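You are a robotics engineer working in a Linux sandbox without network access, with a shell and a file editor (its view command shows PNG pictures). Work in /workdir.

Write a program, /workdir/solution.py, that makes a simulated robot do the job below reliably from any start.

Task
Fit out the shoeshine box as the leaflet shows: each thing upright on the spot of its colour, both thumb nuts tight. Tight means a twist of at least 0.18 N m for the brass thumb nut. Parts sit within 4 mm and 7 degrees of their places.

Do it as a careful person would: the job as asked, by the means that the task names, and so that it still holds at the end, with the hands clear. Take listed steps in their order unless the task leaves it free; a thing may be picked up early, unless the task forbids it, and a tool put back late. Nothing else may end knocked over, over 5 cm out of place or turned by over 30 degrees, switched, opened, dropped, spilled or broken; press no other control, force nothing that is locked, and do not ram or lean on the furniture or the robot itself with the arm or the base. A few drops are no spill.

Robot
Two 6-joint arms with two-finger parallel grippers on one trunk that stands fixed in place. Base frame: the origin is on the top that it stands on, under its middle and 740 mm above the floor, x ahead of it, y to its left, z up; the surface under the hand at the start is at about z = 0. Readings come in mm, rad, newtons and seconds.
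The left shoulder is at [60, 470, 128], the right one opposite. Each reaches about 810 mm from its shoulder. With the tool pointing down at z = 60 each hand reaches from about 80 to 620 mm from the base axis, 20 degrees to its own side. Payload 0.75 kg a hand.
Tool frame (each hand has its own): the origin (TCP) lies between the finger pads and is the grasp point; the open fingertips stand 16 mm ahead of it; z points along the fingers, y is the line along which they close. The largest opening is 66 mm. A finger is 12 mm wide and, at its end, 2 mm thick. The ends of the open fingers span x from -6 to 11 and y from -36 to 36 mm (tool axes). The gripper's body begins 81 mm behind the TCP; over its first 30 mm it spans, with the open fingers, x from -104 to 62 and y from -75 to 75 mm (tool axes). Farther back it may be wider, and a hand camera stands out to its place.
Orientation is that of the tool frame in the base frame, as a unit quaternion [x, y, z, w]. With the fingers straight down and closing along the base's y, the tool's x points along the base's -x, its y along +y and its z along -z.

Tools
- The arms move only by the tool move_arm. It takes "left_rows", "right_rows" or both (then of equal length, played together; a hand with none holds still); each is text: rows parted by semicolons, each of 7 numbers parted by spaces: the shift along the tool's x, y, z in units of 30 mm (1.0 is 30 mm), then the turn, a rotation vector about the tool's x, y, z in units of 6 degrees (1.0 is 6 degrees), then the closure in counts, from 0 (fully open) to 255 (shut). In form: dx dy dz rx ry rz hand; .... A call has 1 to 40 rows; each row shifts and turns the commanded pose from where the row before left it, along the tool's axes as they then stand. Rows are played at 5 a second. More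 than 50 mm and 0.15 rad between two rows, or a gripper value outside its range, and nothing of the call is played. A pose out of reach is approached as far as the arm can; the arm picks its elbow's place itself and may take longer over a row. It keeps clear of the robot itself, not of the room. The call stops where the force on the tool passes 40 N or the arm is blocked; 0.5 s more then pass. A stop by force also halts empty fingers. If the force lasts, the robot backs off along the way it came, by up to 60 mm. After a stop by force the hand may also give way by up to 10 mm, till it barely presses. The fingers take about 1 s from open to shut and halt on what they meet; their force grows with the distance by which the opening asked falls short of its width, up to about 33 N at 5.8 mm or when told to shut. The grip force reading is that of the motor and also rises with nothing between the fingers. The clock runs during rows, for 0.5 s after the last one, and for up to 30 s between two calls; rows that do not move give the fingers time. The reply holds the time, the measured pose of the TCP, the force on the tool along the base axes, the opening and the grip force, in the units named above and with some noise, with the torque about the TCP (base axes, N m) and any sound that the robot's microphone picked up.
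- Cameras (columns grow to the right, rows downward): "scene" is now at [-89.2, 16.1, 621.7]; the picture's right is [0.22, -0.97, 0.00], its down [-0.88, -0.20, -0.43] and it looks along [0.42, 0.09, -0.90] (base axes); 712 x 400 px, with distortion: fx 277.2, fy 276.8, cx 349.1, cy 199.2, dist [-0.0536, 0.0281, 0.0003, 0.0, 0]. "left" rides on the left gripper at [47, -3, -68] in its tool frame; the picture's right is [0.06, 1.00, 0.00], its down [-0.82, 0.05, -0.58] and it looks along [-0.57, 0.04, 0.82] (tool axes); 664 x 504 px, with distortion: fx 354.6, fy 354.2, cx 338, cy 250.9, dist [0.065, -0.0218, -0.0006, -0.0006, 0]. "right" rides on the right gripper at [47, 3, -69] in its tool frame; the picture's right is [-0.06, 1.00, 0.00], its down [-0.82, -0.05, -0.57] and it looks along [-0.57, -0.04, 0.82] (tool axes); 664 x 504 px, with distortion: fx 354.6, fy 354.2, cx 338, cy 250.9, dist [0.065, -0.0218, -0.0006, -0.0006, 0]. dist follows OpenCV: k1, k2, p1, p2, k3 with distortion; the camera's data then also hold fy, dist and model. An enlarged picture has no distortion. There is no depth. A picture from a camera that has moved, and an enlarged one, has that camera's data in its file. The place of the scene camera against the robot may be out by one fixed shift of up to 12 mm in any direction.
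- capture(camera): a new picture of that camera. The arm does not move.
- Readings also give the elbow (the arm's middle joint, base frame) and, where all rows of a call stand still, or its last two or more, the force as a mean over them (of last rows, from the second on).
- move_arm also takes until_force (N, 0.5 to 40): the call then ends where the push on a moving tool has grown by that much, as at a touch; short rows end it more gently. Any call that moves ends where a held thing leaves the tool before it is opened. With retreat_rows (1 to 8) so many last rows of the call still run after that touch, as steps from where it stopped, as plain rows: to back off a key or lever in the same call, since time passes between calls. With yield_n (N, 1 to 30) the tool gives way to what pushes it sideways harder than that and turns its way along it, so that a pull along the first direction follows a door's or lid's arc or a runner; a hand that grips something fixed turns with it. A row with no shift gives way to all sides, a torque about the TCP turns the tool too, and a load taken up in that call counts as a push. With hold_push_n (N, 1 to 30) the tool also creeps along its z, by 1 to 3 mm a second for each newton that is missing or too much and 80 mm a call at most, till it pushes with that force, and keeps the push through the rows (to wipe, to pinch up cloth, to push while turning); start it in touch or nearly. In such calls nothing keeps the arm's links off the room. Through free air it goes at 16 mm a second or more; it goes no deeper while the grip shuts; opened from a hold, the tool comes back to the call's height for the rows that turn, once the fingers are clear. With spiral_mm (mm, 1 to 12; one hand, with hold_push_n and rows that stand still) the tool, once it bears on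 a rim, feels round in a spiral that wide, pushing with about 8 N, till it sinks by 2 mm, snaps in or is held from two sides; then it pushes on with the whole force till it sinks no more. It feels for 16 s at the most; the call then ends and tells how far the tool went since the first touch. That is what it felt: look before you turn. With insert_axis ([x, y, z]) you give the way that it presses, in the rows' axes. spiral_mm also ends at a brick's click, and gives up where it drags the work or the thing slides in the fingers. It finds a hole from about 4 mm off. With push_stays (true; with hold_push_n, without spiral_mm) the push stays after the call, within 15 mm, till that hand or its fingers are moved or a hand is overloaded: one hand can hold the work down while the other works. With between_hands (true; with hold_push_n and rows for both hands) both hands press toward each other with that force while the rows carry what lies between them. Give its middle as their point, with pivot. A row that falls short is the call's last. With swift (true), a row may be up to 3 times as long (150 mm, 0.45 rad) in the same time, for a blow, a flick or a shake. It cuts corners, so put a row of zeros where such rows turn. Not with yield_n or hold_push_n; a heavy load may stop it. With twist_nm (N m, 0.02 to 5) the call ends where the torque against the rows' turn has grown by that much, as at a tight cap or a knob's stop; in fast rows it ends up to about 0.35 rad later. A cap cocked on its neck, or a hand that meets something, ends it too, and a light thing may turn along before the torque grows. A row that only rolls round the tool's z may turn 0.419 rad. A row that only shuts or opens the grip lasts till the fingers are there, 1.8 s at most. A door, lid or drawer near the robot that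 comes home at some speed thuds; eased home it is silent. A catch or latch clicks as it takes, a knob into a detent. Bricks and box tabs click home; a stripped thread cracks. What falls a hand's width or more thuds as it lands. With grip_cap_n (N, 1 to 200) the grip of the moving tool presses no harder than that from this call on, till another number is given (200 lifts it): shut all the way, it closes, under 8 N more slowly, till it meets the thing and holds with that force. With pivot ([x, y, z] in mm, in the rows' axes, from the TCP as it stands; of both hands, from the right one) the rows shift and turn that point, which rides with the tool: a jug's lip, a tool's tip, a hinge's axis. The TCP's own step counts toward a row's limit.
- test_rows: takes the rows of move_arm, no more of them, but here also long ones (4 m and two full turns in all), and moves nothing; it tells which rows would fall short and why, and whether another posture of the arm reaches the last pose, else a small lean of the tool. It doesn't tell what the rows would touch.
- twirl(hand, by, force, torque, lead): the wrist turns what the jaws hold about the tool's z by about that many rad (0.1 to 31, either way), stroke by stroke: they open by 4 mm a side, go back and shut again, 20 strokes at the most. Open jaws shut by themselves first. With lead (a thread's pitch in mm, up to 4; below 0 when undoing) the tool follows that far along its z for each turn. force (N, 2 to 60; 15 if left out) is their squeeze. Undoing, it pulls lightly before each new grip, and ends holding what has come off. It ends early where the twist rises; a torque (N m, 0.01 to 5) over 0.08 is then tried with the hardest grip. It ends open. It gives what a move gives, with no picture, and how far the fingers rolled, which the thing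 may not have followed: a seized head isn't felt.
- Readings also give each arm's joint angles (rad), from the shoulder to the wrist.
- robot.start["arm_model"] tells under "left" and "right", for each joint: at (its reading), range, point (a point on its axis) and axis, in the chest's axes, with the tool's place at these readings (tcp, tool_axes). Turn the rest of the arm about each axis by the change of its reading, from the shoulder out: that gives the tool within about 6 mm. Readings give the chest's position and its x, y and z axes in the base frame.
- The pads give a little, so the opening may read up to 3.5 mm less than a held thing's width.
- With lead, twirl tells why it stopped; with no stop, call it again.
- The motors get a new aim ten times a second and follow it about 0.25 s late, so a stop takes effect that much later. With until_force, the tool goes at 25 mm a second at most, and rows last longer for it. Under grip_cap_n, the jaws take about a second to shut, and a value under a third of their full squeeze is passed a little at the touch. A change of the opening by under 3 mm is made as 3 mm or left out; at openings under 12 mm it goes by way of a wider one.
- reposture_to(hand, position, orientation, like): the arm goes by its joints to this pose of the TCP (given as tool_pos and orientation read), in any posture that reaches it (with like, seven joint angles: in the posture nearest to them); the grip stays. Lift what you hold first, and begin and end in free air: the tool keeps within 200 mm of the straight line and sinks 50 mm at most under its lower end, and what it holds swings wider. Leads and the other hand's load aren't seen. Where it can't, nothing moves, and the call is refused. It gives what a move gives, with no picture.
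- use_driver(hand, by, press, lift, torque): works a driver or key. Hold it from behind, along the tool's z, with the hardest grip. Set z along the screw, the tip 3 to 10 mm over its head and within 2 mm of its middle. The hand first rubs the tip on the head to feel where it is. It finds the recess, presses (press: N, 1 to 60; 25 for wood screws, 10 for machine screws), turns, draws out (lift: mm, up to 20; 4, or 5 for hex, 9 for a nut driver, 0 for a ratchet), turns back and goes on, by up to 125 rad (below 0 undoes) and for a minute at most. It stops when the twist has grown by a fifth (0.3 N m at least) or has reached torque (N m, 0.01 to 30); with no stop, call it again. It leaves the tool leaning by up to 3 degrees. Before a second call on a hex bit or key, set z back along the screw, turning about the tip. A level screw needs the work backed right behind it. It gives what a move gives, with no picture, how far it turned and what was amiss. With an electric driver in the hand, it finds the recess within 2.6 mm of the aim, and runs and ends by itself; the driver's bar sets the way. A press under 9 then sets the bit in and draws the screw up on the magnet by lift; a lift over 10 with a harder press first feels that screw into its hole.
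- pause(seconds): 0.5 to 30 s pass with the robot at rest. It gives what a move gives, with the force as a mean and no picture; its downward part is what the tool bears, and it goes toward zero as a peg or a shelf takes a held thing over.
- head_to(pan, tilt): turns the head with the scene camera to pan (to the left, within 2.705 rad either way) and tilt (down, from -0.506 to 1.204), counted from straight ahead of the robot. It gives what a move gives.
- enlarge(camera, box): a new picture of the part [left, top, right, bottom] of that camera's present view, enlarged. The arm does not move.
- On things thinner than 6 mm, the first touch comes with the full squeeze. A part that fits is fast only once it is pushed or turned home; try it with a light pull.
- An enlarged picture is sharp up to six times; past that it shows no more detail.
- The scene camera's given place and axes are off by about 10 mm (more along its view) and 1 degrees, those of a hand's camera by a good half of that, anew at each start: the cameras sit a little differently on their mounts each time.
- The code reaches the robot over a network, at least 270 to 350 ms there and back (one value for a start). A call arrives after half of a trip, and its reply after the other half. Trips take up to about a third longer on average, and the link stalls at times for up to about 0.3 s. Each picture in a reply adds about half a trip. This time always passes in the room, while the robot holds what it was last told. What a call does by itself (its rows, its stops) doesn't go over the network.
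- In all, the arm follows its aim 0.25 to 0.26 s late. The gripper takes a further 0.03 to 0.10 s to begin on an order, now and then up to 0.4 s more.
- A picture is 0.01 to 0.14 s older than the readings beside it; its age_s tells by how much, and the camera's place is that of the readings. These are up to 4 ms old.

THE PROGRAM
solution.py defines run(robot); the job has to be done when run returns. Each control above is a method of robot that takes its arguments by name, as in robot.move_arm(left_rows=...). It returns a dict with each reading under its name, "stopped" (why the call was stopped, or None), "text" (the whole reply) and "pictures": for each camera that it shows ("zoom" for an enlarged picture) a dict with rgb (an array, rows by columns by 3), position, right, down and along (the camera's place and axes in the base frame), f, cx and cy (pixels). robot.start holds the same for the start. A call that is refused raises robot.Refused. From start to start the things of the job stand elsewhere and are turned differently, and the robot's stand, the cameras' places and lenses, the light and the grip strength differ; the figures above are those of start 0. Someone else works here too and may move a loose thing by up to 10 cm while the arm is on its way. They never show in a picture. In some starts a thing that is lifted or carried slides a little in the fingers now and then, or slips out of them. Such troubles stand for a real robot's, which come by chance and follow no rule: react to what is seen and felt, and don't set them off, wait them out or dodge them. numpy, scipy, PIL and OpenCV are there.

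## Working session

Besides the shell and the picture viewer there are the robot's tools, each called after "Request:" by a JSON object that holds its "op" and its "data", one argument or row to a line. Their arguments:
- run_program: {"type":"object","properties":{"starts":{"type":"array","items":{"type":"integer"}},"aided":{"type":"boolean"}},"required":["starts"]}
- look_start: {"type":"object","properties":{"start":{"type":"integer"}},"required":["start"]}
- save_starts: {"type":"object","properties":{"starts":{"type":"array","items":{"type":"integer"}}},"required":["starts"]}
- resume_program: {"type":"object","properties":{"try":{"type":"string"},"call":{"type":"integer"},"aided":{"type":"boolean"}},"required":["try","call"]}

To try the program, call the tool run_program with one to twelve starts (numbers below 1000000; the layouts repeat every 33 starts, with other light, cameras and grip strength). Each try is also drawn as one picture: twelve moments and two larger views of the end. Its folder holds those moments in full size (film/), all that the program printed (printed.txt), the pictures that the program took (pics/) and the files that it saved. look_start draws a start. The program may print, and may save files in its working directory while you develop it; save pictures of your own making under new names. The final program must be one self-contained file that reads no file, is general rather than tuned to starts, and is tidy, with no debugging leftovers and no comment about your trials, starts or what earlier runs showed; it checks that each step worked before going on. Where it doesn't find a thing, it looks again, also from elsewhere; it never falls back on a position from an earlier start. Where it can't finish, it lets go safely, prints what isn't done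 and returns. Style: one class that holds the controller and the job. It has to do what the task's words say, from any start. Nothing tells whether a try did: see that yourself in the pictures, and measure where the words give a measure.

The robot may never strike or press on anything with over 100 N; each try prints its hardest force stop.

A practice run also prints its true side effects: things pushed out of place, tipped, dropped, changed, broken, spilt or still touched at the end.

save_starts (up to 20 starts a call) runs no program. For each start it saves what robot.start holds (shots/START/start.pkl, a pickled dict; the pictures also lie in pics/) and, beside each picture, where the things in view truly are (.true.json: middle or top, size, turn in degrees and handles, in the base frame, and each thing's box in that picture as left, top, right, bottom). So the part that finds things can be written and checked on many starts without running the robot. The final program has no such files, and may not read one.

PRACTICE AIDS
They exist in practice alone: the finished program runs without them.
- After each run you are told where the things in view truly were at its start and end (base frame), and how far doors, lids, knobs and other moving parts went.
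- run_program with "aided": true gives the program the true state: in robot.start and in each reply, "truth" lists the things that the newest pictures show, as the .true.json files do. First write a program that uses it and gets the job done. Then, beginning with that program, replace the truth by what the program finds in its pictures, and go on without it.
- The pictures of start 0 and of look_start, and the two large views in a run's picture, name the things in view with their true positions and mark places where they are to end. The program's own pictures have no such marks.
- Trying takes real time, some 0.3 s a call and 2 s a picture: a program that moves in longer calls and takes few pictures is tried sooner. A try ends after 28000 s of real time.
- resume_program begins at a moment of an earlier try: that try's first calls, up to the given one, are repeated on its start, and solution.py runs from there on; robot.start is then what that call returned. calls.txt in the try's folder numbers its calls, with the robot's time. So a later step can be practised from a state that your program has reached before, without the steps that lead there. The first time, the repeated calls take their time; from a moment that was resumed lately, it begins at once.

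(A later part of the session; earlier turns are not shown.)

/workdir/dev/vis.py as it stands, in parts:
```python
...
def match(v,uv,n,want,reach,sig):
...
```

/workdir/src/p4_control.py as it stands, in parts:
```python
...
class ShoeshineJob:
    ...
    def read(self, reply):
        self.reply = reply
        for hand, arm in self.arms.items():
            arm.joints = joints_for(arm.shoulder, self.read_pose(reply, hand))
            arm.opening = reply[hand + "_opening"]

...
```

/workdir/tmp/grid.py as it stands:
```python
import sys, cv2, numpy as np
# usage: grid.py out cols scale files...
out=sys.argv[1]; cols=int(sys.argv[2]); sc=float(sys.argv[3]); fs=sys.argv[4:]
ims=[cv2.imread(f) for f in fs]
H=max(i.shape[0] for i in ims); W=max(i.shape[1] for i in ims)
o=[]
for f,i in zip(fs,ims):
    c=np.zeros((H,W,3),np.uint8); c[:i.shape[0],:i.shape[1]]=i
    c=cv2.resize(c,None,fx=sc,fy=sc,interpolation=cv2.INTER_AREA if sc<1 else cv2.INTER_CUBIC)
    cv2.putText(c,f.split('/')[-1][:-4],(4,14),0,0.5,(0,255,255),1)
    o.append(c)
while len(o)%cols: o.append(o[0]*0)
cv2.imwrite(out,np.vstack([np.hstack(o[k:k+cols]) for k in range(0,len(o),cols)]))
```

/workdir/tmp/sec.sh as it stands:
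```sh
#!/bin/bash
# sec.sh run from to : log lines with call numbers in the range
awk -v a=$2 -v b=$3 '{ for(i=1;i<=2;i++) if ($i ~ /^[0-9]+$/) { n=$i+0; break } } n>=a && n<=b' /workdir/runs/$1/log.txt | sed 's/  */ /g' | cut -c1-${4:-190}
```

View /workdir/runs/038_start24/film.png

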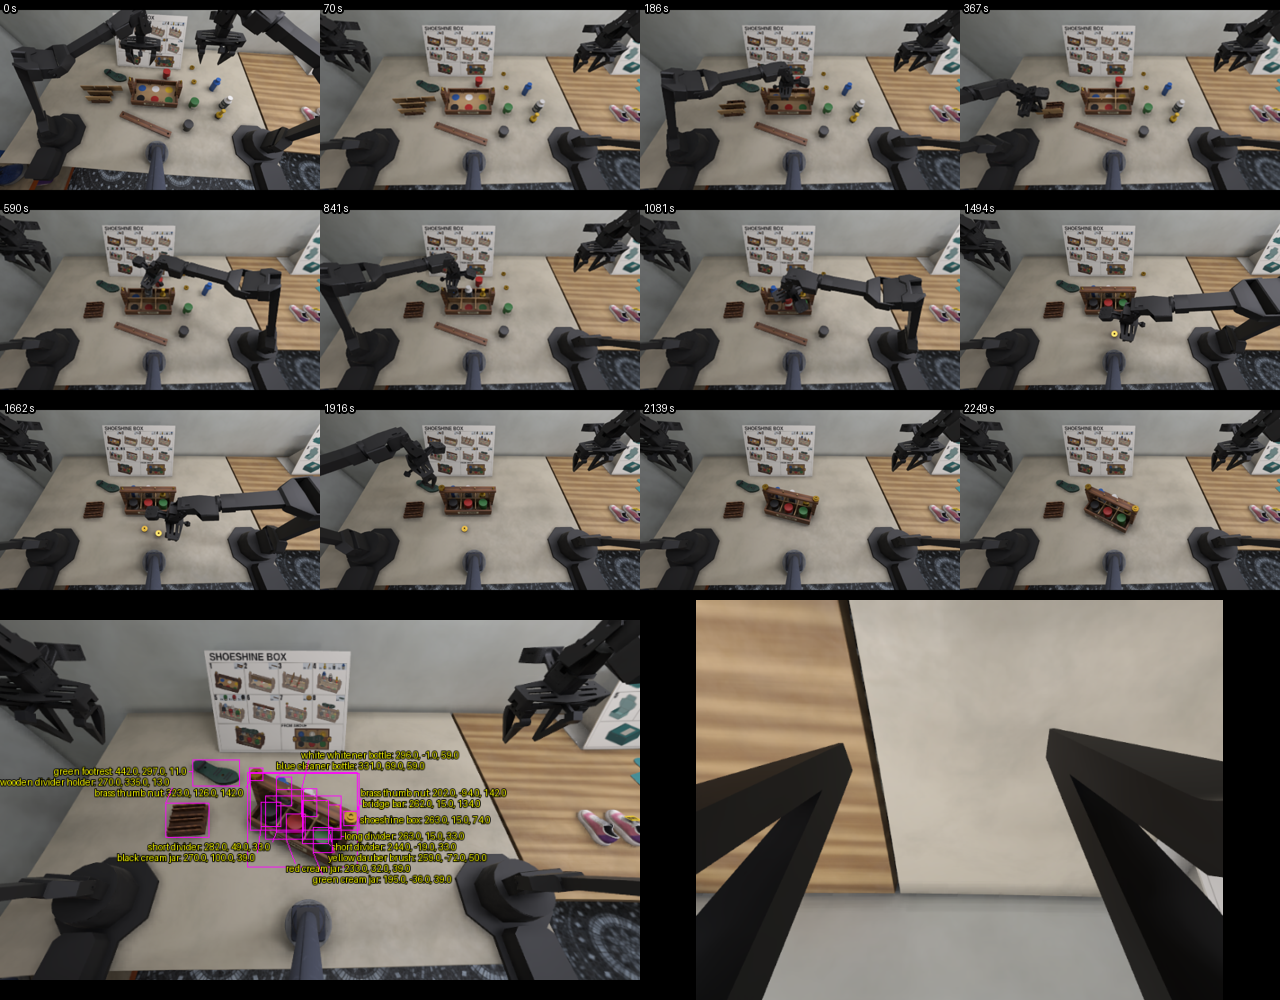

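```bash
cd /workdir; tmp/sec.sh 038_start24 612 665 170 | grep -v "sees box: True"; echo ......; tmp/sec.sh 038_start24 768 845 170
```

```text
 612 opening 41.5 -> 42.1 force 0.1
 614 left sees nut 1: True 0.98 n77 s0.7 OFF -1.9 1.1 0.1
 617 align 2.6/3.8(2) 1.9/1.8(2) 0.9/-0.7(1)
 620 lower True 0.9/19.4(1) 2.5/9.8(2) 0.9/3.0(2) 0.8/-2.0(1) f [-0.1, 2.7, 1.4]
 621 opening 0.0 -> 28.9 force 33.2
 623 left sees nut 1: True 0.95 n100 s0.6 OFF -1.6 0.6 -0.5
 in hand [1.4 -0.8 2.1 | 0.2 -0.2 -29.8] opening 28.9
624 move_arm STOP stopped in row 7 (left hand): the held thing left the tool; the commanded pose is now the measured one stopped in row 7 (left hand): the held thing left
TROUBLE 625 the left arm was held up on its way
RECOVER 625
 626 opening 6.0 -> 6.0 force 0.2
 628 opening 66.0 -> 65.8 force 0.0
 633 scene seeks nut 1: 0.98@156,48
 634 scene sees nut 1: True 0.83 n70 s0.3 OFF -4.4 -0.1 0.0
== 634 t1561 PLAN nut 1 left cost 0.6 direct True grasp [0.1 -0.3 19.8 | 109.6 142.8 -0.0]
 636 left sees nut 1: True 0.85 n57 s2.0 [1.1 2.4 -0.4 | 0.0 -0.0 0.0] // 0.86 n58 s1.6 [1.1 2.5 -0.3 | 0.0 -0.0 -1.0] OFF -3.3 2.1 -0.0
 637 opening 41.5 -> 41.9 force 0.1
 639 left sees nut 1: False 0.56 n79 s3.9 [0.2 -0.1 -1.5 | 0.1 0.0 0.0] // 0.60 n78 s3.8 [0.2 -0.0 -1.5 | 0.1 0.0 0.0] OFF -3.3 2.1 -0.0
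TROUBLE 639 the nut 1 is not where it was
RECOVER 639
 640 opening 47.9 -> 48.9 force 0.0
 642 opening 66.0 -> 65.8 force 0.1
 646 scene seeks nut 1: 0.98@156,48
 647 scene sees nut 1: True 0.86 n70 s0.3 OFF -4.4 -0.1 0.0
== 647 t1593 PLAN nut 2 right cost 2.0 direct False grasp [-2.3 -0.6 21.0 | -22.2 168.9 1.9]
 649 right sees nut 2: True 0.92 n61 s0.5 OFF -1.8 2.3 0.0
 650 opening 41.5 -> 41.9 force 0.0
 652 right sees nut 2: True 0.96 n87 s0.5 OFF -1.9 2.4 0.1
 655 align 4.0/0.9(2) 1.7/-4.0(0) 1.0/-3.3(2)
 658 lower True 1.0/16.8(2) 1.6/11.8(2) 1.6/3.8(3) 0.7/-0.3(1) f [-0.4, 0.1, 1.3]
 659 opening 0.0 -> 26.8 force 33.1
 661 right sees nut 2: True 0.99 n87 s0.6 OFF -2.2 2.0 0.6
 in hand [-2.9 -0.4 2.2 | 1.5 -10.3 14.8] opening 26.8
 663 right sees nut 2: True 0.95 n87 s0.3 OFF -1.5 -0.1 0.6
 in hand [-2.9 -0.4 2.3 | 1.5 -10.6 14.8] opening 26.8
 664 align 0.8/-1.2(1)
......
 769 left sees box: True 0.77 n222 s1.0 // 0.40 n213 s1.7 [-3.8 -6.8 -0.1 | -0.0 0.0 -0.7] OFF -2.6 1.7 -0.6 yaw 0.0
 769 left sees nut 2: True 0.96 n59 s1.0 OFF -2.7 1.6 0.4
DONE nut 2 [0.2 -0.1 0.6 | 0.2 0.0 -120.0]
== 770 t1914 PLAN nut 1 right cost 0.7 direct True grasp [0.1 0.3 19.8 | -109.6 142.8 0.0]
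 773 right sees nut 1: True 0.70 n59 s2.2 [1.0 -1.4 -0.6 | -0.1 -0.0 -0.0] // 0.73 n59 s2.1 [1.0 -1.4 -0.6 | -0.1 0.0 -0.5] OFF -3.3 -1.3 -0.0
 774 opening 41.5 -> 41.9 force 0.0
 776 right sees nut 1: False 0.79 n79 s5.9 [0.5 0.9 -2.4 | -0.1 -0.0 -0.0] // 0.79 n81 s5.9 [0.5 0.9 -2.4 | -0.1 -0.0 -3.2] OFF -3.3 -1.3 -0.0
TROUBLE 776 the nut 1 is not where it was
RECOVER 776
 777 opening 47.9 -> 48.9 force 0.0
 779 opening 66.0 -> 65.8 force 0.2
 783 scene seeks nut 1: 0.97@156,48 0.32@428,204
 784 scene sees nut 1: True 0.84 n70 s0.3 OFF -4.2 -0.1 0.0
== 784 t1951 PLAN nut 1 right cost 2.2 direct True grasp [0.1 0.3 19.8 | -109.6 142.8 0.0]
 786 right sees nut 1: True 0.84 n59 s2.3 [1.1 -1.0 -0.7 | -0.1 -0.0 -0.0] // 0.84 n59 s2.3 [1.1 -1.0 -0.7 | -0.1 -0.0 -0.8] OFF -3.1 -1.1 -0.1
 787 opening 41.5 -> 41.9 force 0.2
 789 right sees nut 1: True 0.83 n82 s5.4 [0.1 0.8 -2.2 | -0.1 -0.0 -0.0] // 0.82 n82 s5.3 [0.1 0.7 -2.0 | -0.1 -0.0 4.0] OFF -3.1 -0.2 -1.3
 793 align 4.0/-0.5(1) 1.5/-7.4(-1) 0.7/-6.2(0) 1.6/-2.1(-0)
 797 lower True 1.6/17.9(-0) 3.7/16.5(3) 2.7/10.8(3) 1.1/2.1(2) 1.7/0.3(2) f [1.1, 1.4, 1.9]
 798 opening 0.0 -> 28.6 force 32.8
 800 right sees nut 1: True 0.84 n94 s1.8 [-0.1 1.0 -1.5 | -0.3 0.2 0.1] // 0.88 n94 s0.9 [-0.1 1.1 -1.7 | -0.1 0.1 0.0] // 0.85 n94 s0.4 [-0.1 1.1 -1.6 | -0.3 0.0 0.0] O
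 in hand [-1.2 -3.2 5.2 | 0.4 -0.5 74.9] opening 28.6
 802 right sees nut 1: True 0.88 n82 s4.5 [0.2 1.5 0.3 | -0.0 -0.1 0.0] // 0.87 n81 s0.7 [0.3 1.7 0.1 | 0.3 -0.0 0.0] // 0.88 n80 s0.3 [0.2 1.7 0.1 | 0.4 0.1 0.0] OFF -1.
 in hand [-1.4 -4.9 5.1 | -0.0 -0.4 74.9] opening 26.8
 802 right sees box: True 0.89 n196 s2.3 [0.1 0.4 0.7 | 0.1 0.1 -0.0] // 0.90 n196 s2.2 [0.1 0.4 0.7 | 0.0 0.1 -0.0] OFF -2.4 0.9 -0.5 yaw 0.0
 803 scene sees box: True 0.94 n588 s0.5 OFF -2.4 0.9 -0.5 yaw 0.1
 805 align 1.6/-1.8(1) 0.5/2.1(1)
 806 right sees nut 1: True 0.93 n79 s0.3 OFF -1.6 1.3 -3.9
 in hand [-1.4 -5.0 5.3 | -0.3 -0.2 74.9] opening 26.8
 806 right sees box: True 0.90 n198 s1.2 // 0.90 n198 s1.2 [-0.2 0.1 0.3 | 0.0 0.0 0.0] OFF -2.4 1.0 -0.5 yaw 0.1
 807 scene sees box: True 0.95 n619 s0.2 OFF -2.3 0.9 -0.5 yaw 0.1
 810 shuffle 0.8/1.7 f [1.0, 1.0, 1.8]
 811 right sees nut 1: True 0.91 n80 s0.2 OFF -2.3 1.1 -3.3
 in hand [-1.5 -5.1 5.3 | -0.3 -0.1 74.9] opening 26.8
 811 right sees box: True 0.89 n208 s0.9 // 0.89 n207 s0.9 [0.0 -0.0 0.2 | 0.0 0.0 0.0] OFF -2.4 0.9 -0.5 yaw 0.1
 812 scene sees box: True 0.93 n637 s0.3 OFF -2.4 0.9 -0.5 yaw 0.1
 813 opening 44.0 -> 45.0 force 0.1
 815 right sees box: True 0.93 n72 s0.5 OFF -2.4 0.9 -0.5 yaw 0.1
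 815 right sees nut 1: True 0.44 n97 s1.7 [0.1 0.0 -2.9 | -0.1 -0.1 0.0] // 0.87 n76 s3.3 [0.4 0.2 -12.9 | -0.0 0.1 0.0] OFF -1.5 1.0 -4.3
 817 align 1.5/3.5(2) 0.9/-0.4(9)
 818 opening 0.0 -> 28.6 force 32.8
 821 opening 44.0 -> 45.0 force 0.0
 823 right sees box: False 0.23 n64 s1.7 [0.0 1.6 -0.0 | 0.0 0.0 0.2] // 0.28 n124 s3.0 [-2.9 -4.5 -0.0 | -0.0 -0.0 -4.9] OFF 14.7 10.9 -0.5 yaw 10.2
 823 right sees nut 1: False 0.32 n74 s1.9 [-2.3 0.2 -0.2 | -0.0 0.0 -0.3] // 0.41 n104 s6.2 [-5.0 4.0 7.6 | 0.1 0.1 -0.5] OFF 37.5 9.0 -5.3
TROUBLE 823 the nut 1 is not between the fingers
RECOVER 823
 824 opening 51.0 -> 52.0 force 0.1
 826 opening 66.0 -> 66.0 force 0.1
 829 scene sees box: False 0.25 n651 s1.4 // 0.36 n658 s2.6 [12.2 -4.0 0.0 | 0.0 -0.0 -1.3] OFF 14.7 10.9 -0.5 yaw 10.2
 829 scene seeks box: 0.41@304,24
 830 scene sees box: True 0.93 n590 s1.0 OFF -2.2 1.0 -0.5 yaw 0.5
== 830 t2077 PLAN nut 1 right cost 4.4 direct True grasp [-1.4 5.4 19.8 | -142.8 109.6 0.0]
 832 opening 44.0 -> 45.0 force 0.0
 834 right sees box: True 0.94 n108 s0.9 OFF -2.2 1.0 -0.5 yaw 0.6
 834 right sees nut 1: True 0.88 n71 s1.3 // 0.88 n71 s1.1 [0.2 -0.3 1.1 | 0.0 0.1 0.0] OFF -1.3 0.5 -4.3
 836 align 2.7/-0.4(7) 1.4/-0.6(8)
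 837 opening 0.0 -> 28.9 force 32.9
 840 opening 44.0 -> 44.7 force 0.1
 842 right sees box: False 0.22 n86 s2.1 [1.9 0.9 -0.0 | 0.0 -0.0 -0.0] // 0.48 n137 s3.4 [1.6 -16.9 0.0 | -0.0 0.0 -0.7] OFF 9.7 3.0 -0.5 yaw 5.6
 842 right sees nut 1: False 0.41 n76 s3.9 [-1.5 -3.6 2.1 | -0.0 -0.0 -0.5] // 0.37 n76 s3.3 [-1.7 -3.3 2.6 | 0.0 -0.0 -0.4] OFF 21.7 0.5 -5.3
TROUBLE 842 the nut 1 is not between the fingers
RECOVER 842
 843 opening 50.2 -> 51.0 force 0.1
 845 opening 66.0 -> 66.0 force 0.0
```

```bash
cd /workdir/runs/038_start24; ls v63* v77* v8[0-3]*| tr '\n' ' '; python ../../tmp/grid.py ../../tmp/a.png 3 0.6 v623_left.jpg v636_left.jpg v639_left.jpg v776_right.jpg v802_right.jpg v815_right.jpg; sed -n '624,626p;815,824p' calls.txt | cut -c1-400
```

```text
v631_scene.jpg v632_scene.jpg v633_scene.jpg v634_scene.jpg v636_left.jpg v639_left.jpg v770_scene.jpg v773_right.jpg v776_right.jpg v800_right.jpg v802_right.jpg v803_scene.jpg v806_right.jpg v807_scene.jpg v811_right.jpg v812_scene.jpg v815_right.jpg v823_right.jpg v828_scene.jpg v829_scene.jpg v830_scene.jpg v834_right.jpg 624 1544.1 s move_arm
625 1546.6 s move_arm
626 1548.2 s move_arm
815 2033.6 s capture
816 2037.8 s move_arm
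817 2041.5 s move_arm
818 2043.2 s move_arm
819 2044.6 s move_arm
820 2056.9 s move_arm
821 2059.2 s move_arm
822 2062.9 s move_arm
823 2063.3 s capture
824 2065.4 s move_arm
```

View /workdir/tmp/a.png

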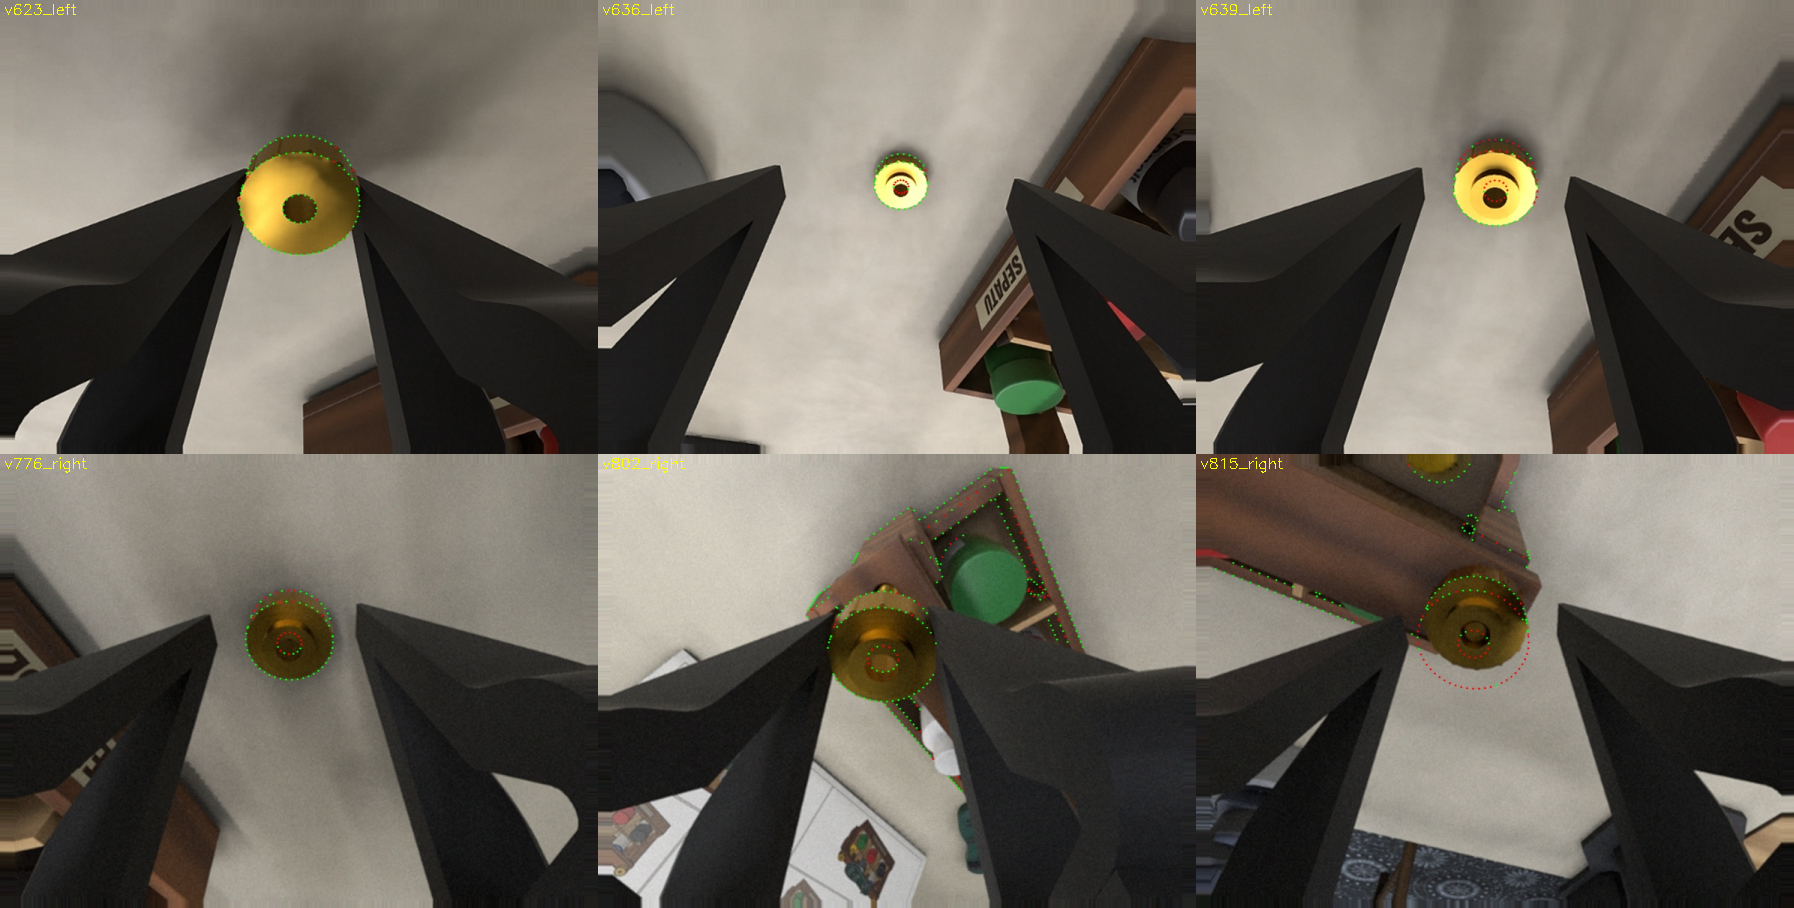

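```bash
cd /workdir; tmp/sec.sh 038_start0 345 385 150 | grep -v "sees box: True"; echo ......; tmp/sec.sh 038_start24 412 436 150 | grep -v "sees box: True"; echo .....;  tmp/sec.sh 038_start31 363 388 150 | grep -v "sees box: True"; sed -n '354,359p' runs/038_start0/calls.txt; sed -n '416,421p' runs/038_start24/calls.txt;  sed -n '620,625p' runs/038_start24/calls.txt; sed -n '367,372p' runs/038_start31/calls.txt; ls runs/038_start0 | grep -v "^[sv][0-9]"
```

```text
 345 right sees red jar: True 0.90 n64 s1.6 [-0.2 1.5 0.3 | 0.1 -0.1 0.0] OFF -0.1 -0.7 -0.2
 346 opening 56.6 -> 56.8 force 0.0
 348 right sees red jar: True 0.88 n84 s1.5 [-0.4 0.3 0.3 | 0.1 -0.1 0.0] // 0.88 n84 s1.4 [-0.4 0.3 0.3 | 0.1 -0.1 0.1] OFF -0.6 -0.6 -0.1
 350 align 3.7/3.6(0) 1.0/1.5(2)
 354 lower True 1.0/24.1(2) 0.7/11.6(2) 0.4/4.8(2) 0.6/1.7(2) 0.1/0.5(2) f [-0.4, 0.7, 2.2]
 355 opening 0.0 -> 43.9 force 33.1
 357 right sees red jar: True 0.82 n102 s1.0 // 0.72 n105 s0.8 [0.8 0.6 0.1 | 0.4 -0.2 -0.0] // 0.82 n102 s0.4 [0.9 0.6 0.1 | 0.2 -0.6 0.1] OFF 0.1 0.
 in hand [0.9 0.2 42.8 | 10.4 -17.8 59.5] opening 43.9
358 move_arm STOP stopped in row 6 (right hand): the held thing left the tool; the commanded pose is now the measured one stopped in row 6 (right hand
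TROUBLE 359 the right arm was held up on its way
RECOVER 359
 360 opening 6.0 -> 6.0 force 0.0
 362 opening 66.0 -> 65.7 force 0.0
 366 scene seeks red jar: 0.92@160,-208
 367 scene sees red jar: True 0.89 n80 s1.7 [2.9 -4.0 -0.1 | -0.1 -0.1 0.0] OFF -0.2 -2.0 -0.2
== 368 t869 PLAN red jar right cost 1.4 direct True grasp [0.0 10.1 55.8 | 113.0 -113.0 25.9]
 370 right sees red jar: True 1.00 n36 s3.5 [-0.7 0.7 0.9 | -0.0 0.0 0.0] OFF -0.9 -1.0 -0.1
 371 opening 56.6 -> 56.6 force 0.0
 373 right sees red jar: True 1.00 n45 s3.7 [0.2 0.2 1.5 | 0.0 0.0 0.0] OFF -0.8 -0.7 0.8
 374 align 1.0/-0.1(2)
 378 lower True 1.0/22.5(2) 0.3/10.3(4) 0.5/4.3(3) 0.7/1.3(2) 0.6/0.4(1) f [-0.1, 0.9, 1.1]
 379 opening 0.0 -> 43.6 force 32.8
 381 right sees red jar: True 0.93 n55 s0.6 OFF -0.5 -0.0 1.2
 in hand [-0.2 0.1 43.0 | -20.4 20.1 88.3] opening 43.6
 383 right sees red jar: True 0.85 n52 s0.8 // 0.85 n52 s0.6 [0.1 0.2 -0.5 | 0.1 -0.5 0.0] // 0.88 n51 s0.4 [0.2 0.3 -0.5 | 0.1 -0.6 -0.0] OFF -1.8 -0
 in hand [-0.2 0.1 43.0 | -20.4 20.1 88.3] opening 43.6
......
 412 align 3.1/1.1(1) 0.9/-6.1(0) 0.8/-5.5(0) 0.9/-3.9(1)
 416 lower True 0.9/18.7(1) 0.6/10.0(1) 1.5/7.6(2) 1.2/5.5(3) 1.1/-0.7(0) f [-2.8, -2.4, 0.3]
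 417 opening 0.0 -> 43.9 force 33.2
 419 right sees red jar: True 0.72 n108 s2.9 [2.0 0.6 -0.1 | 0.9 -0.3 -0.2] // 0.75 n108 s2.1 [2.0 0.7 -0.1 | 1.2 -0.4 -0.1] // 0.45 n148 s4.5 [-0.5 -
 in hand [0.6 -0.6 40.7 | 7.6 -18.6 44.3] opening 43.9
420 move_arm STOP stopped in row 4 (right hand): the held thing left the tool; the commanded pose is now the measured one stopped in row 4 (right hand
TROUBLE 421 the right arm was held up on its way
RECOVER 421
 422 opening 6.0 -> 6.0 force 0.0
 424 opening 66.0 -> 65.8 force 0.0
 428 scene seeks red jar: 0.93@448,-40
 429 scene sees red jar: True 0.78 n69 s1.5 [1.6 3.3 -0.1 | -0.1 -0.1 -0.0] OFF -1.4 0.4 -0.2
== 430 t1024 PLAN red jar right cost 1.5 direct True grasp [-1.8 -6.7 56.7 | -136.2 -104.5 -15.0]
 432 right sees red jar: True 0.92 n46 s0.9 OFF -1.9 0.4 -0.2
 433 opening 56.6 -> 56.9 force 0.0
 435 right sees red jar: True 1.00 n52 s2.8 [0.3 0.6 1.1 | -0.0 -0.0 -0.0] OFF -1.7 0.9 0.5
.....
 367 lower True 1.4/22.4(3) 0.5/11.1(3) 0.7/4.7(4) 0.5/2.1(3) 0.7/0.9(3) 0.2/-2.4(1) f [-1.7, -1.2, 0.7]
 368 opening 0.0 -> 44.0 force 22.6
 370 right sees red jar: True 0.84 n113 s3.8 [0.5 2.4 -0.2 | 1.3 -0.5 0.1] // 0.84 n113 s2.2 [0.5 2.5 -0.2 | 1.5 -0.6 0.1] // 0.83 n113 s1.1 [0.5 2.5 
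 in hand [-0.4 0.9 40.1 | 10.3 -17.7 59.7] opening 44.0
371 move_arm STOP stopped in row 7 (right hand): the held thing left the tool; the commanded pose is now the measured one stopped in row 7 (right hand
TROUBLE 372 the right arm was held up on its way
RECOVER 372
 373 opening 6.0 -> 6.0 force 0.0
 375 opening 66.0 -> 66.0 force 0.0
 379 scene seeks red jar: 0.97@280,-224 0.31@248,-220
 380 scene sees red jar: True 0.99 n83 s1.6 [2.0 1.2 -0.2 | -0.0 -0.1 0.0] OFF -3.1 1.2 -0.2
== 381 t884 PLAN red jar right cost 1.5 direct True grasp [4.9 4.9 56.7 | 64.4 -155.4 7.1]
 383 right sees red jar: True 0.92 n43 s1.1 OFF -4.0 2.3 -0.2
 384 opening 56.6 -> 57.0 force 0.0
 386 right sees red jar: True 1.00 n46 s3.6 [-0.6 -0.5 1.3 | 0.0 -0.0 0.0] OFF -4.5 1.8 0.7
 388 align 4.5/1.2(2) 0.6/-0.7(3)
354 848.3 s move_arm
355 850.3 s move_arm
356 852.1 s move_arm
357 852.5 s capture
358 855.2 s move_arm
359 857.3 s move_arm
416 1001.3 s move_arm
417 1003.4 s move_arm
418 1005.2 s move_arm
419 1005.7 s capture
420 1008.8 s move_arm
421 1010.5 s move_arm
620 1536.9 s move_arm
621 1538.3 s move_arm
622 1540.2 s move_arm
623 1540.6 s capture
624 1544.1 s move_arm
625 1546.6 s move_arm
367 863.9 s move_arm
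368 865.9 s move_arm
369 867.7 s move_arm
370 868.0 s capture
371 871.4 s move_arm
372 873.6 s move_arm
calls.txt
film
film.png
log.txt
pics
printed.txt
solution.py
```

```bash
cd /workdir; cat > dev/slides.py <<'EOF'
import sys,glob,re
for run in sorted(sum([glob.glob('runs/%s_*'%a) for a in sys.argv[1:]],[])):
    out=[]
    for sec in open(run+'/log.txt').read().split('== ')[1:]:
        m=re.match(r'(\d+) t\d+ PLAN (.*) (left|right) cost',sec)
        if not m: continue
        zs=[(float(a[1]),float(a[2]),float(a[3])) for a in re.finditer(r'in hand \[(\S+) (\S+) (\S+) \|',sec.split('RECOVER')[0])]
        for k,(a,b) in enumerate(zip(zs,zs[1:])):
            if abs(b[2]-a[2])>2: out.append('%s@%s[%d] dz %.1f'%(m[2],m[1],k,b[2]-a[2]))
        if 'left the tool' in sec: out.append('DROP %s@%s'%(m[2],m[1]))
        if 'turned in' in sec: out.append('TURN %s@%s[%d]'%(m[2],m[1],len(zs)))
    print(run[5:],'; '.join(out))
EOF
python dev/slides.py 030 031 032 033 034 035 037 038
```

```text
030_start14 
030_start6 Traceback (most recent call last):
  File "/workdir/dev/slides.py", line 4, in <module>
    for sec in open(run+'/log.txt').read().split('== ')[1:]:
               ~~~~^^^^^^^^^^^^^^^^
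FileNotFoundError: [Errno 2] No such file or directory: 'runs/031_start30/log.txt'
```

```bash
cd /workdir; sed -i "s/^    out=\[\]/    out=[]\n    if not glob.glob(run+'\/log.txt'): continue/" dev/slides.py; python dev/slides.py 030 031 032 033 034 035 037 038; cd runs; python ../tmp/grid.py ../tmp/a.png 3 0.6 038_start0/v348_right.jpg 038_start0/v373_right.jpg 038_start0/v381_right.jpg 038_start24/v435_right.jpg 038_start31/v370_right.jpg 038_start31/v386_right.jpg
```

```text
030_start14 
030_start6 
032_start1 short divider 2@227[4] dz -2.1; black jar@536[0] dz 6.2
032_start12 DROP nut 1@576; DROP nut 1@777; DROP nut 1@823; DROP nut 1@869; DROP nut 1@951; DROP nut 1@980; DROP nut 1@1008
032_start14 green jar@358[1] dz 4.9
032_start17 short divider 1@76[0] dz 2.4; red jar@424[0] dz -5.0
032_start25 
032_start30 TURN short divider 1@125[1]
032_start31 
032_start9 short divider 2@119[11] dz -2.5
033_start0 
034_start31 
037_start1 green jar@503[0] dz 5.1
037_start12 TURN short divider 1@139[10]
037_start14 TURN short divider 2@141[11]; red jar@546[0] dz 3.9; TURN nut 1@827[1]
037_start16 long divider@45[0] dz 3.2; short divider 1@128[2] dz 2.4; blue bottle@338[0] dz 3.5
037_start18 TURN red jar@476[0]
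037_start19 
037_start20 TURN footrest@791[1]
037_start22 
037_start23 TURN green jar@541[0]
037_start25 
037_start30 
037_start31 
038_start0 DROP red jar@343
038_start2 TURN short divider 1@79[7]
038_start24 DROP red jar@403; DROP nut 1@608
038_start26 blue bottle@253[0] dz 3.9
038_start27 
038_start28 
038_start29 
038_start3 TURN bar@420[1]
038_start31 brush@177[0] dz -5.3; DROP red jar@355
038_start32 
038_start4 
038_start5 long divider@42[1] dz 2.2; TURN short divider 2@84[0]; black jar@450[0] dz 5.5; bar@481[2] dz 2.6
```

View /workdir/tmp/a.png

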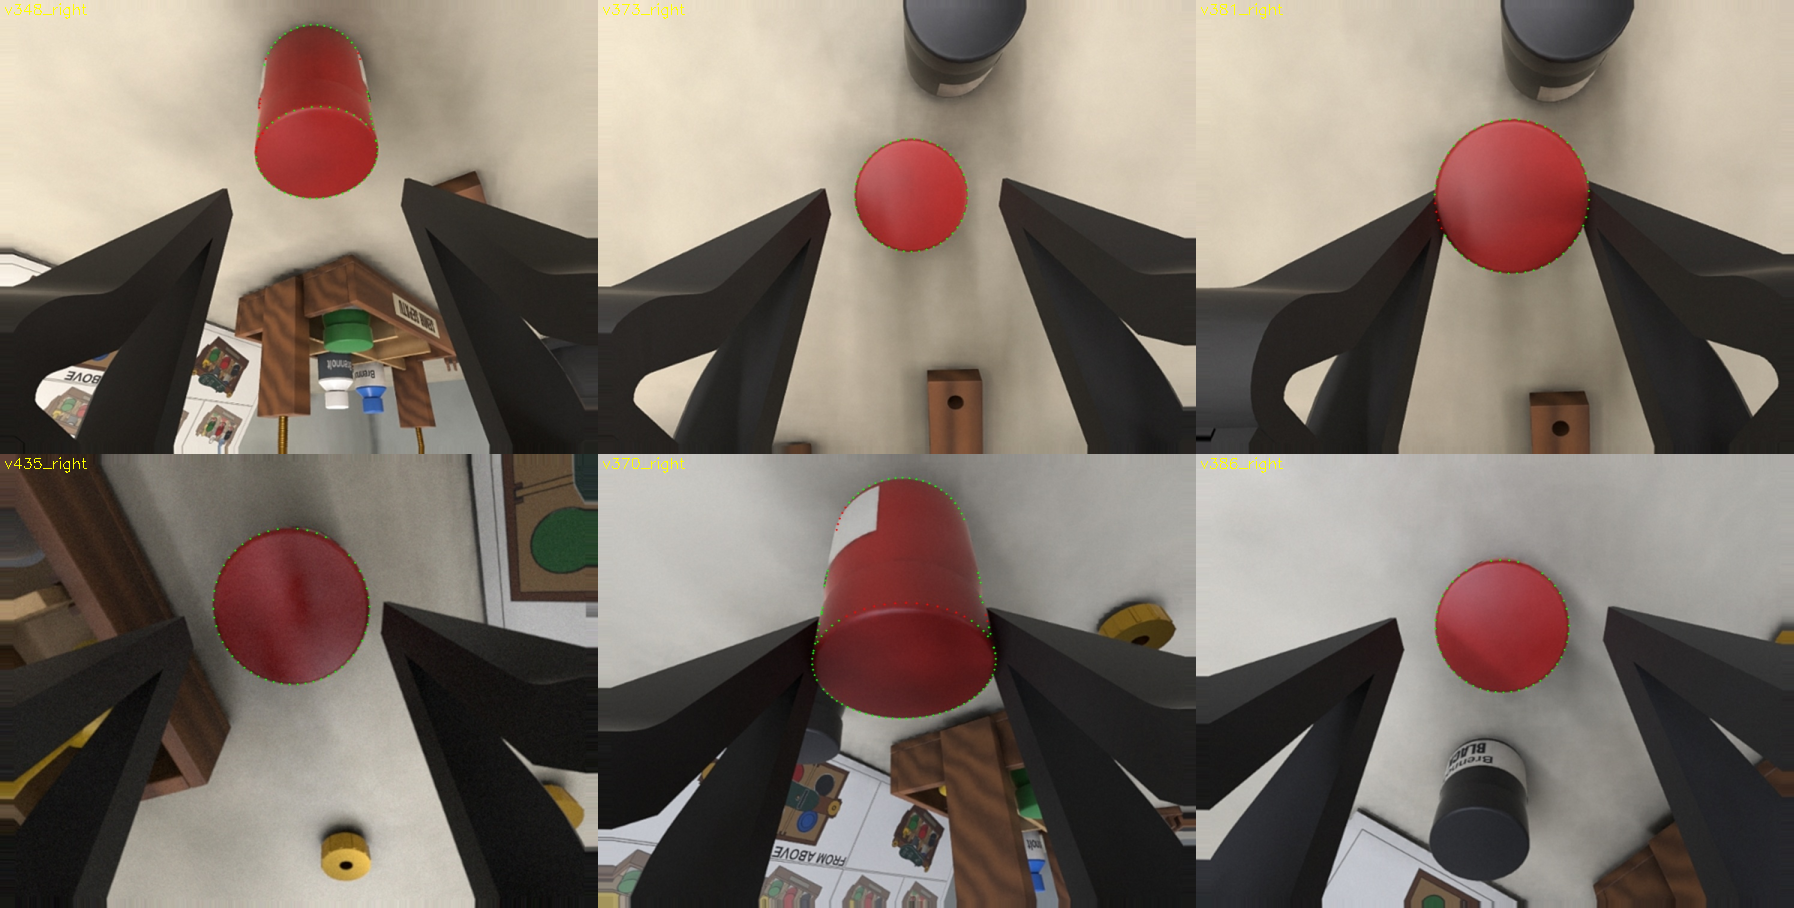

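```bash
cd /workdir/runs; for r in 038_start0 038_start24 038_start31; do grep -E "sees red jar|DONE red|REVOK|PLAN red" $r/log.txt | cut -c1-130 | tail -n +5; echo; done
```

```text
   357 right sees red jar: True  0.82 n102 s1.0  // 0.72 n105 s0.8 [0.8 0.6 0.1 | 0.4 -0.2 -0.0] // 0.82 n102 s0.4 [0.9 0.6 0.1 | 
   367 scene sees red jar: True  0.89 n80 s1.7 [2.9 -4.0 -0.1 | -0.1 -0.1 0.0]  OFF -0.2 -2.0 -0.2
== 368 t869 PLAN red jar right cost 1.4 direct True grasp [0.0 10.1 55.8 | 113.0 -113.0 25.9]
   370 right sees red jar: True  1.00 n36 s3.5 [-0.7 0.7 0.9 | -0.0 0.0 0.0]  OFF -0.9 -1.0 -0.1
   373 right sees red jar: True  1.00 n45 s3.7 [0.2 0.2 1.5 | 0.0 0.0 0.0]  OFF -0.8 -0.7 0.8
   381 right sees red jar: True  0.93 n55 s0.6   OFF -0.5 -0.0 1.2
   383 right sees red jar: True  0.85 n52 s0.8  // 0.85 n52 s0.6 [0.1 0.2 -0.5 | 0.1 -0.5 0.0] // 0.88 n51 s0.4 [0.2 0.3 -0.5 | 0.
   392 right sees red jar: True  0.81 n51 s1.0  // 0.81 n51 s1.0 [0.6 0.5 -0.2 | 0.3 -1.1 0.1] // 0.81 n52 s1.3 [1.8 1.0 -0.2 | 0.
   399 right sees red jar: True  0.93 n56 s1.4   OFF -2.7 -1.2 0.9
DONE red jar [0.7 0.4 0.2 | -0.1 0.1 -150.2]
   401 scene sees red jar: True  0.60 n22 s1.9 [0.3 -0.3 -0.2 | -0.1 -0.0 -0.0] // 0.82 n22 s0.4 [0.6 -0.8 -0.0 | -0.0 0.0 -0.0] /
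REVOKED {'red jar'}
== 401 t945 PLAN red jar left cost 0.8 direct True grasp [-3.5 -0.9 56.8 | 178.5 23.5 -0.0]
   405 left sees red jar: True  0.31 n57 s1.5  // 0.70 n49 s3.1 [2.8 4.0 -8.7 | 2.2 0.4 -0.2]  OFF -2.2 0.3 0.8
   408 left sees red jar: True  0.80 n68 s1.7 [-0.4 0.4 -0.2 | 0.5 0.2 -0.0] // 0.79 n68 s1.6 [-0.4 0.4 -0.2 | 0.5 0.2 -0.4]  OFF 
   416 left sees red jar: True  0.77 n94 s1.8 [-0.1 1.9 -0.2 | 1.9 -0.0 -0.0] // 0.76 n90 s0.6 [-0.3 0.9 -0.4 | 0.8 0.2 -0.0] // 0
   418 left sees red jar: True  0.93 n97 s2.0 [-0.3 1.7 -0.6 | 1.8 -0.1 -0.0]  OFF -1.8 0.2 0.3
   427 left sees red jar: True  0.75 n90 s1.8 [-0.3 1.9 -0.4 | 2.0 0.1 -0.0] // 0.72 n90 s1.6 [-1.5 0.4 -0.9 | 0.2 1.3 -0.0] // 0.
   433 left sees red jar: True  0.81 n57 s2.4 [0.0 0.8 -0.4 | -0.1 0.2 0.0] // 0.81 n57 s2.4 [0.0 0.8 -0.4 | -0.1 0.2 0.0] // 0.89
DONE red jar [0.4 -0.1 -0.3 | 0.2 0.3 -134.7]

   419 right sees red jar: True  0.72 n108 s2.9 [2.0 0.6 -0.1 | 0.9 -0.3 -0.2] // 0.75 n108 s2.1 [2.0 0.7 -0.1 | 1.2 -0.4 -0.1] //
   429 scene sees red jar: True  0.78 n69 s1.5 [1.6 3.3 -0.1 | -0.1 -0.1 -0.0]  OFF -1.4 0.4 -0.2
== 430 t1024 PLAN red jar right cost 1.5 direct True grasp [-1.8 -6.7 56.7 | -136.2 -104.5 -15.0]
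   432 right sees red jar: True  0.92 n46 s0.9   OFF -1.9 0.4 -0.2
   435 right sees red jar: True  1.00 n52 s2.8 [0.3 0.6 1.1 | -0.0 -0.0 -0.0]  OFF -1.7 0.9 0.5
   445 right sees red jar: True  0.94 n59 s1.2   OFF -2.0 1.3 0.2
   448 right sees red jar: True  0.91 n58 s1.3   OFF -1.9 -0.0 0.3
   456 right sees red jar: True  0.93 n57 s1.1   OFF -1.5 -0.3 0.5
   464 right sees red jar: True  0.79 n61 s1.8 [0.8 -0.5 0.4 | 0.0 -0.0 -0.0] // 0.79 n60 s1.7 [0.7 -0.5 0.4 | 0.0 -0.0 -0.0] // 0
DONE red jar [0.3 0.0 0.3 | 0.0 -0.0 45.2]

   370 right sees red jar: True  0.84 n113 s3.8 [0.5 2.4 -0.2 | 1.3 -0.5 0.1] // 0.84 n113 s2.2 [0.5 2.5 -0.2 | 1.5 -0.6 0.1] // 0
   380 scene sees red jar: True  0.99 n83 s1.6 [2.0 1.2 -0.2 | -0.0 -0.1 0.0]  OFF -3.1 1.2 -0.2
== 381 t884 PLAN red jar right cost 1.5 direct True grasp [4.9 4.9 56.7 | 64.4 -155.4 7.1]
   383 right sees red jar: True  0.92 n43 s1.1   OFF -4.0 2.3 -0.2
   386 right sees red jar: True  1.00 n46 s3.6 [-0.6 -0.5 1.3 | 0.0 -0.0 0.0]  OFF -4.5 1.8 0.7
   395 right sees red jar: True  0.97 n59 s1.0   OFF -4.9 2.0 0.4
   398 right sees red jar: True  0.95 n56 s2.7 [0.7 -0.1 -2.6 | -0.8 -0.7 0.1]  OFF -3.3 1.8 0.2
   406 right sees red jar: True  0.98 n56 s2.7 [0.9 -0.1 -2.5 | -0.9 -1.0 0.1]  OFF -3.1 2.4 0.2
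   414 right sees red jar: True  0.98 n59 s2.6 [0.0 1.2 0.5 | 0.1 -0.2 0.0]  OFF -4.1 1.1 1.3
DONE red jar [-0.2 0.9 0.4 | -0.1 -0.2 -90.1]
```

```bash
cd /workdir/runs; python ../tmp/grid.py ../tmp/a.png 3 0.6 038_start0/v367_scene.jpg 038_start0/v418_left.jpg 038_start24/v429_scene.jpg 038_start24/v464_right.jpg 038_start31/v380_scene.jpg 038_start24/v634_scene.jpg
```

```text
(no output)
```

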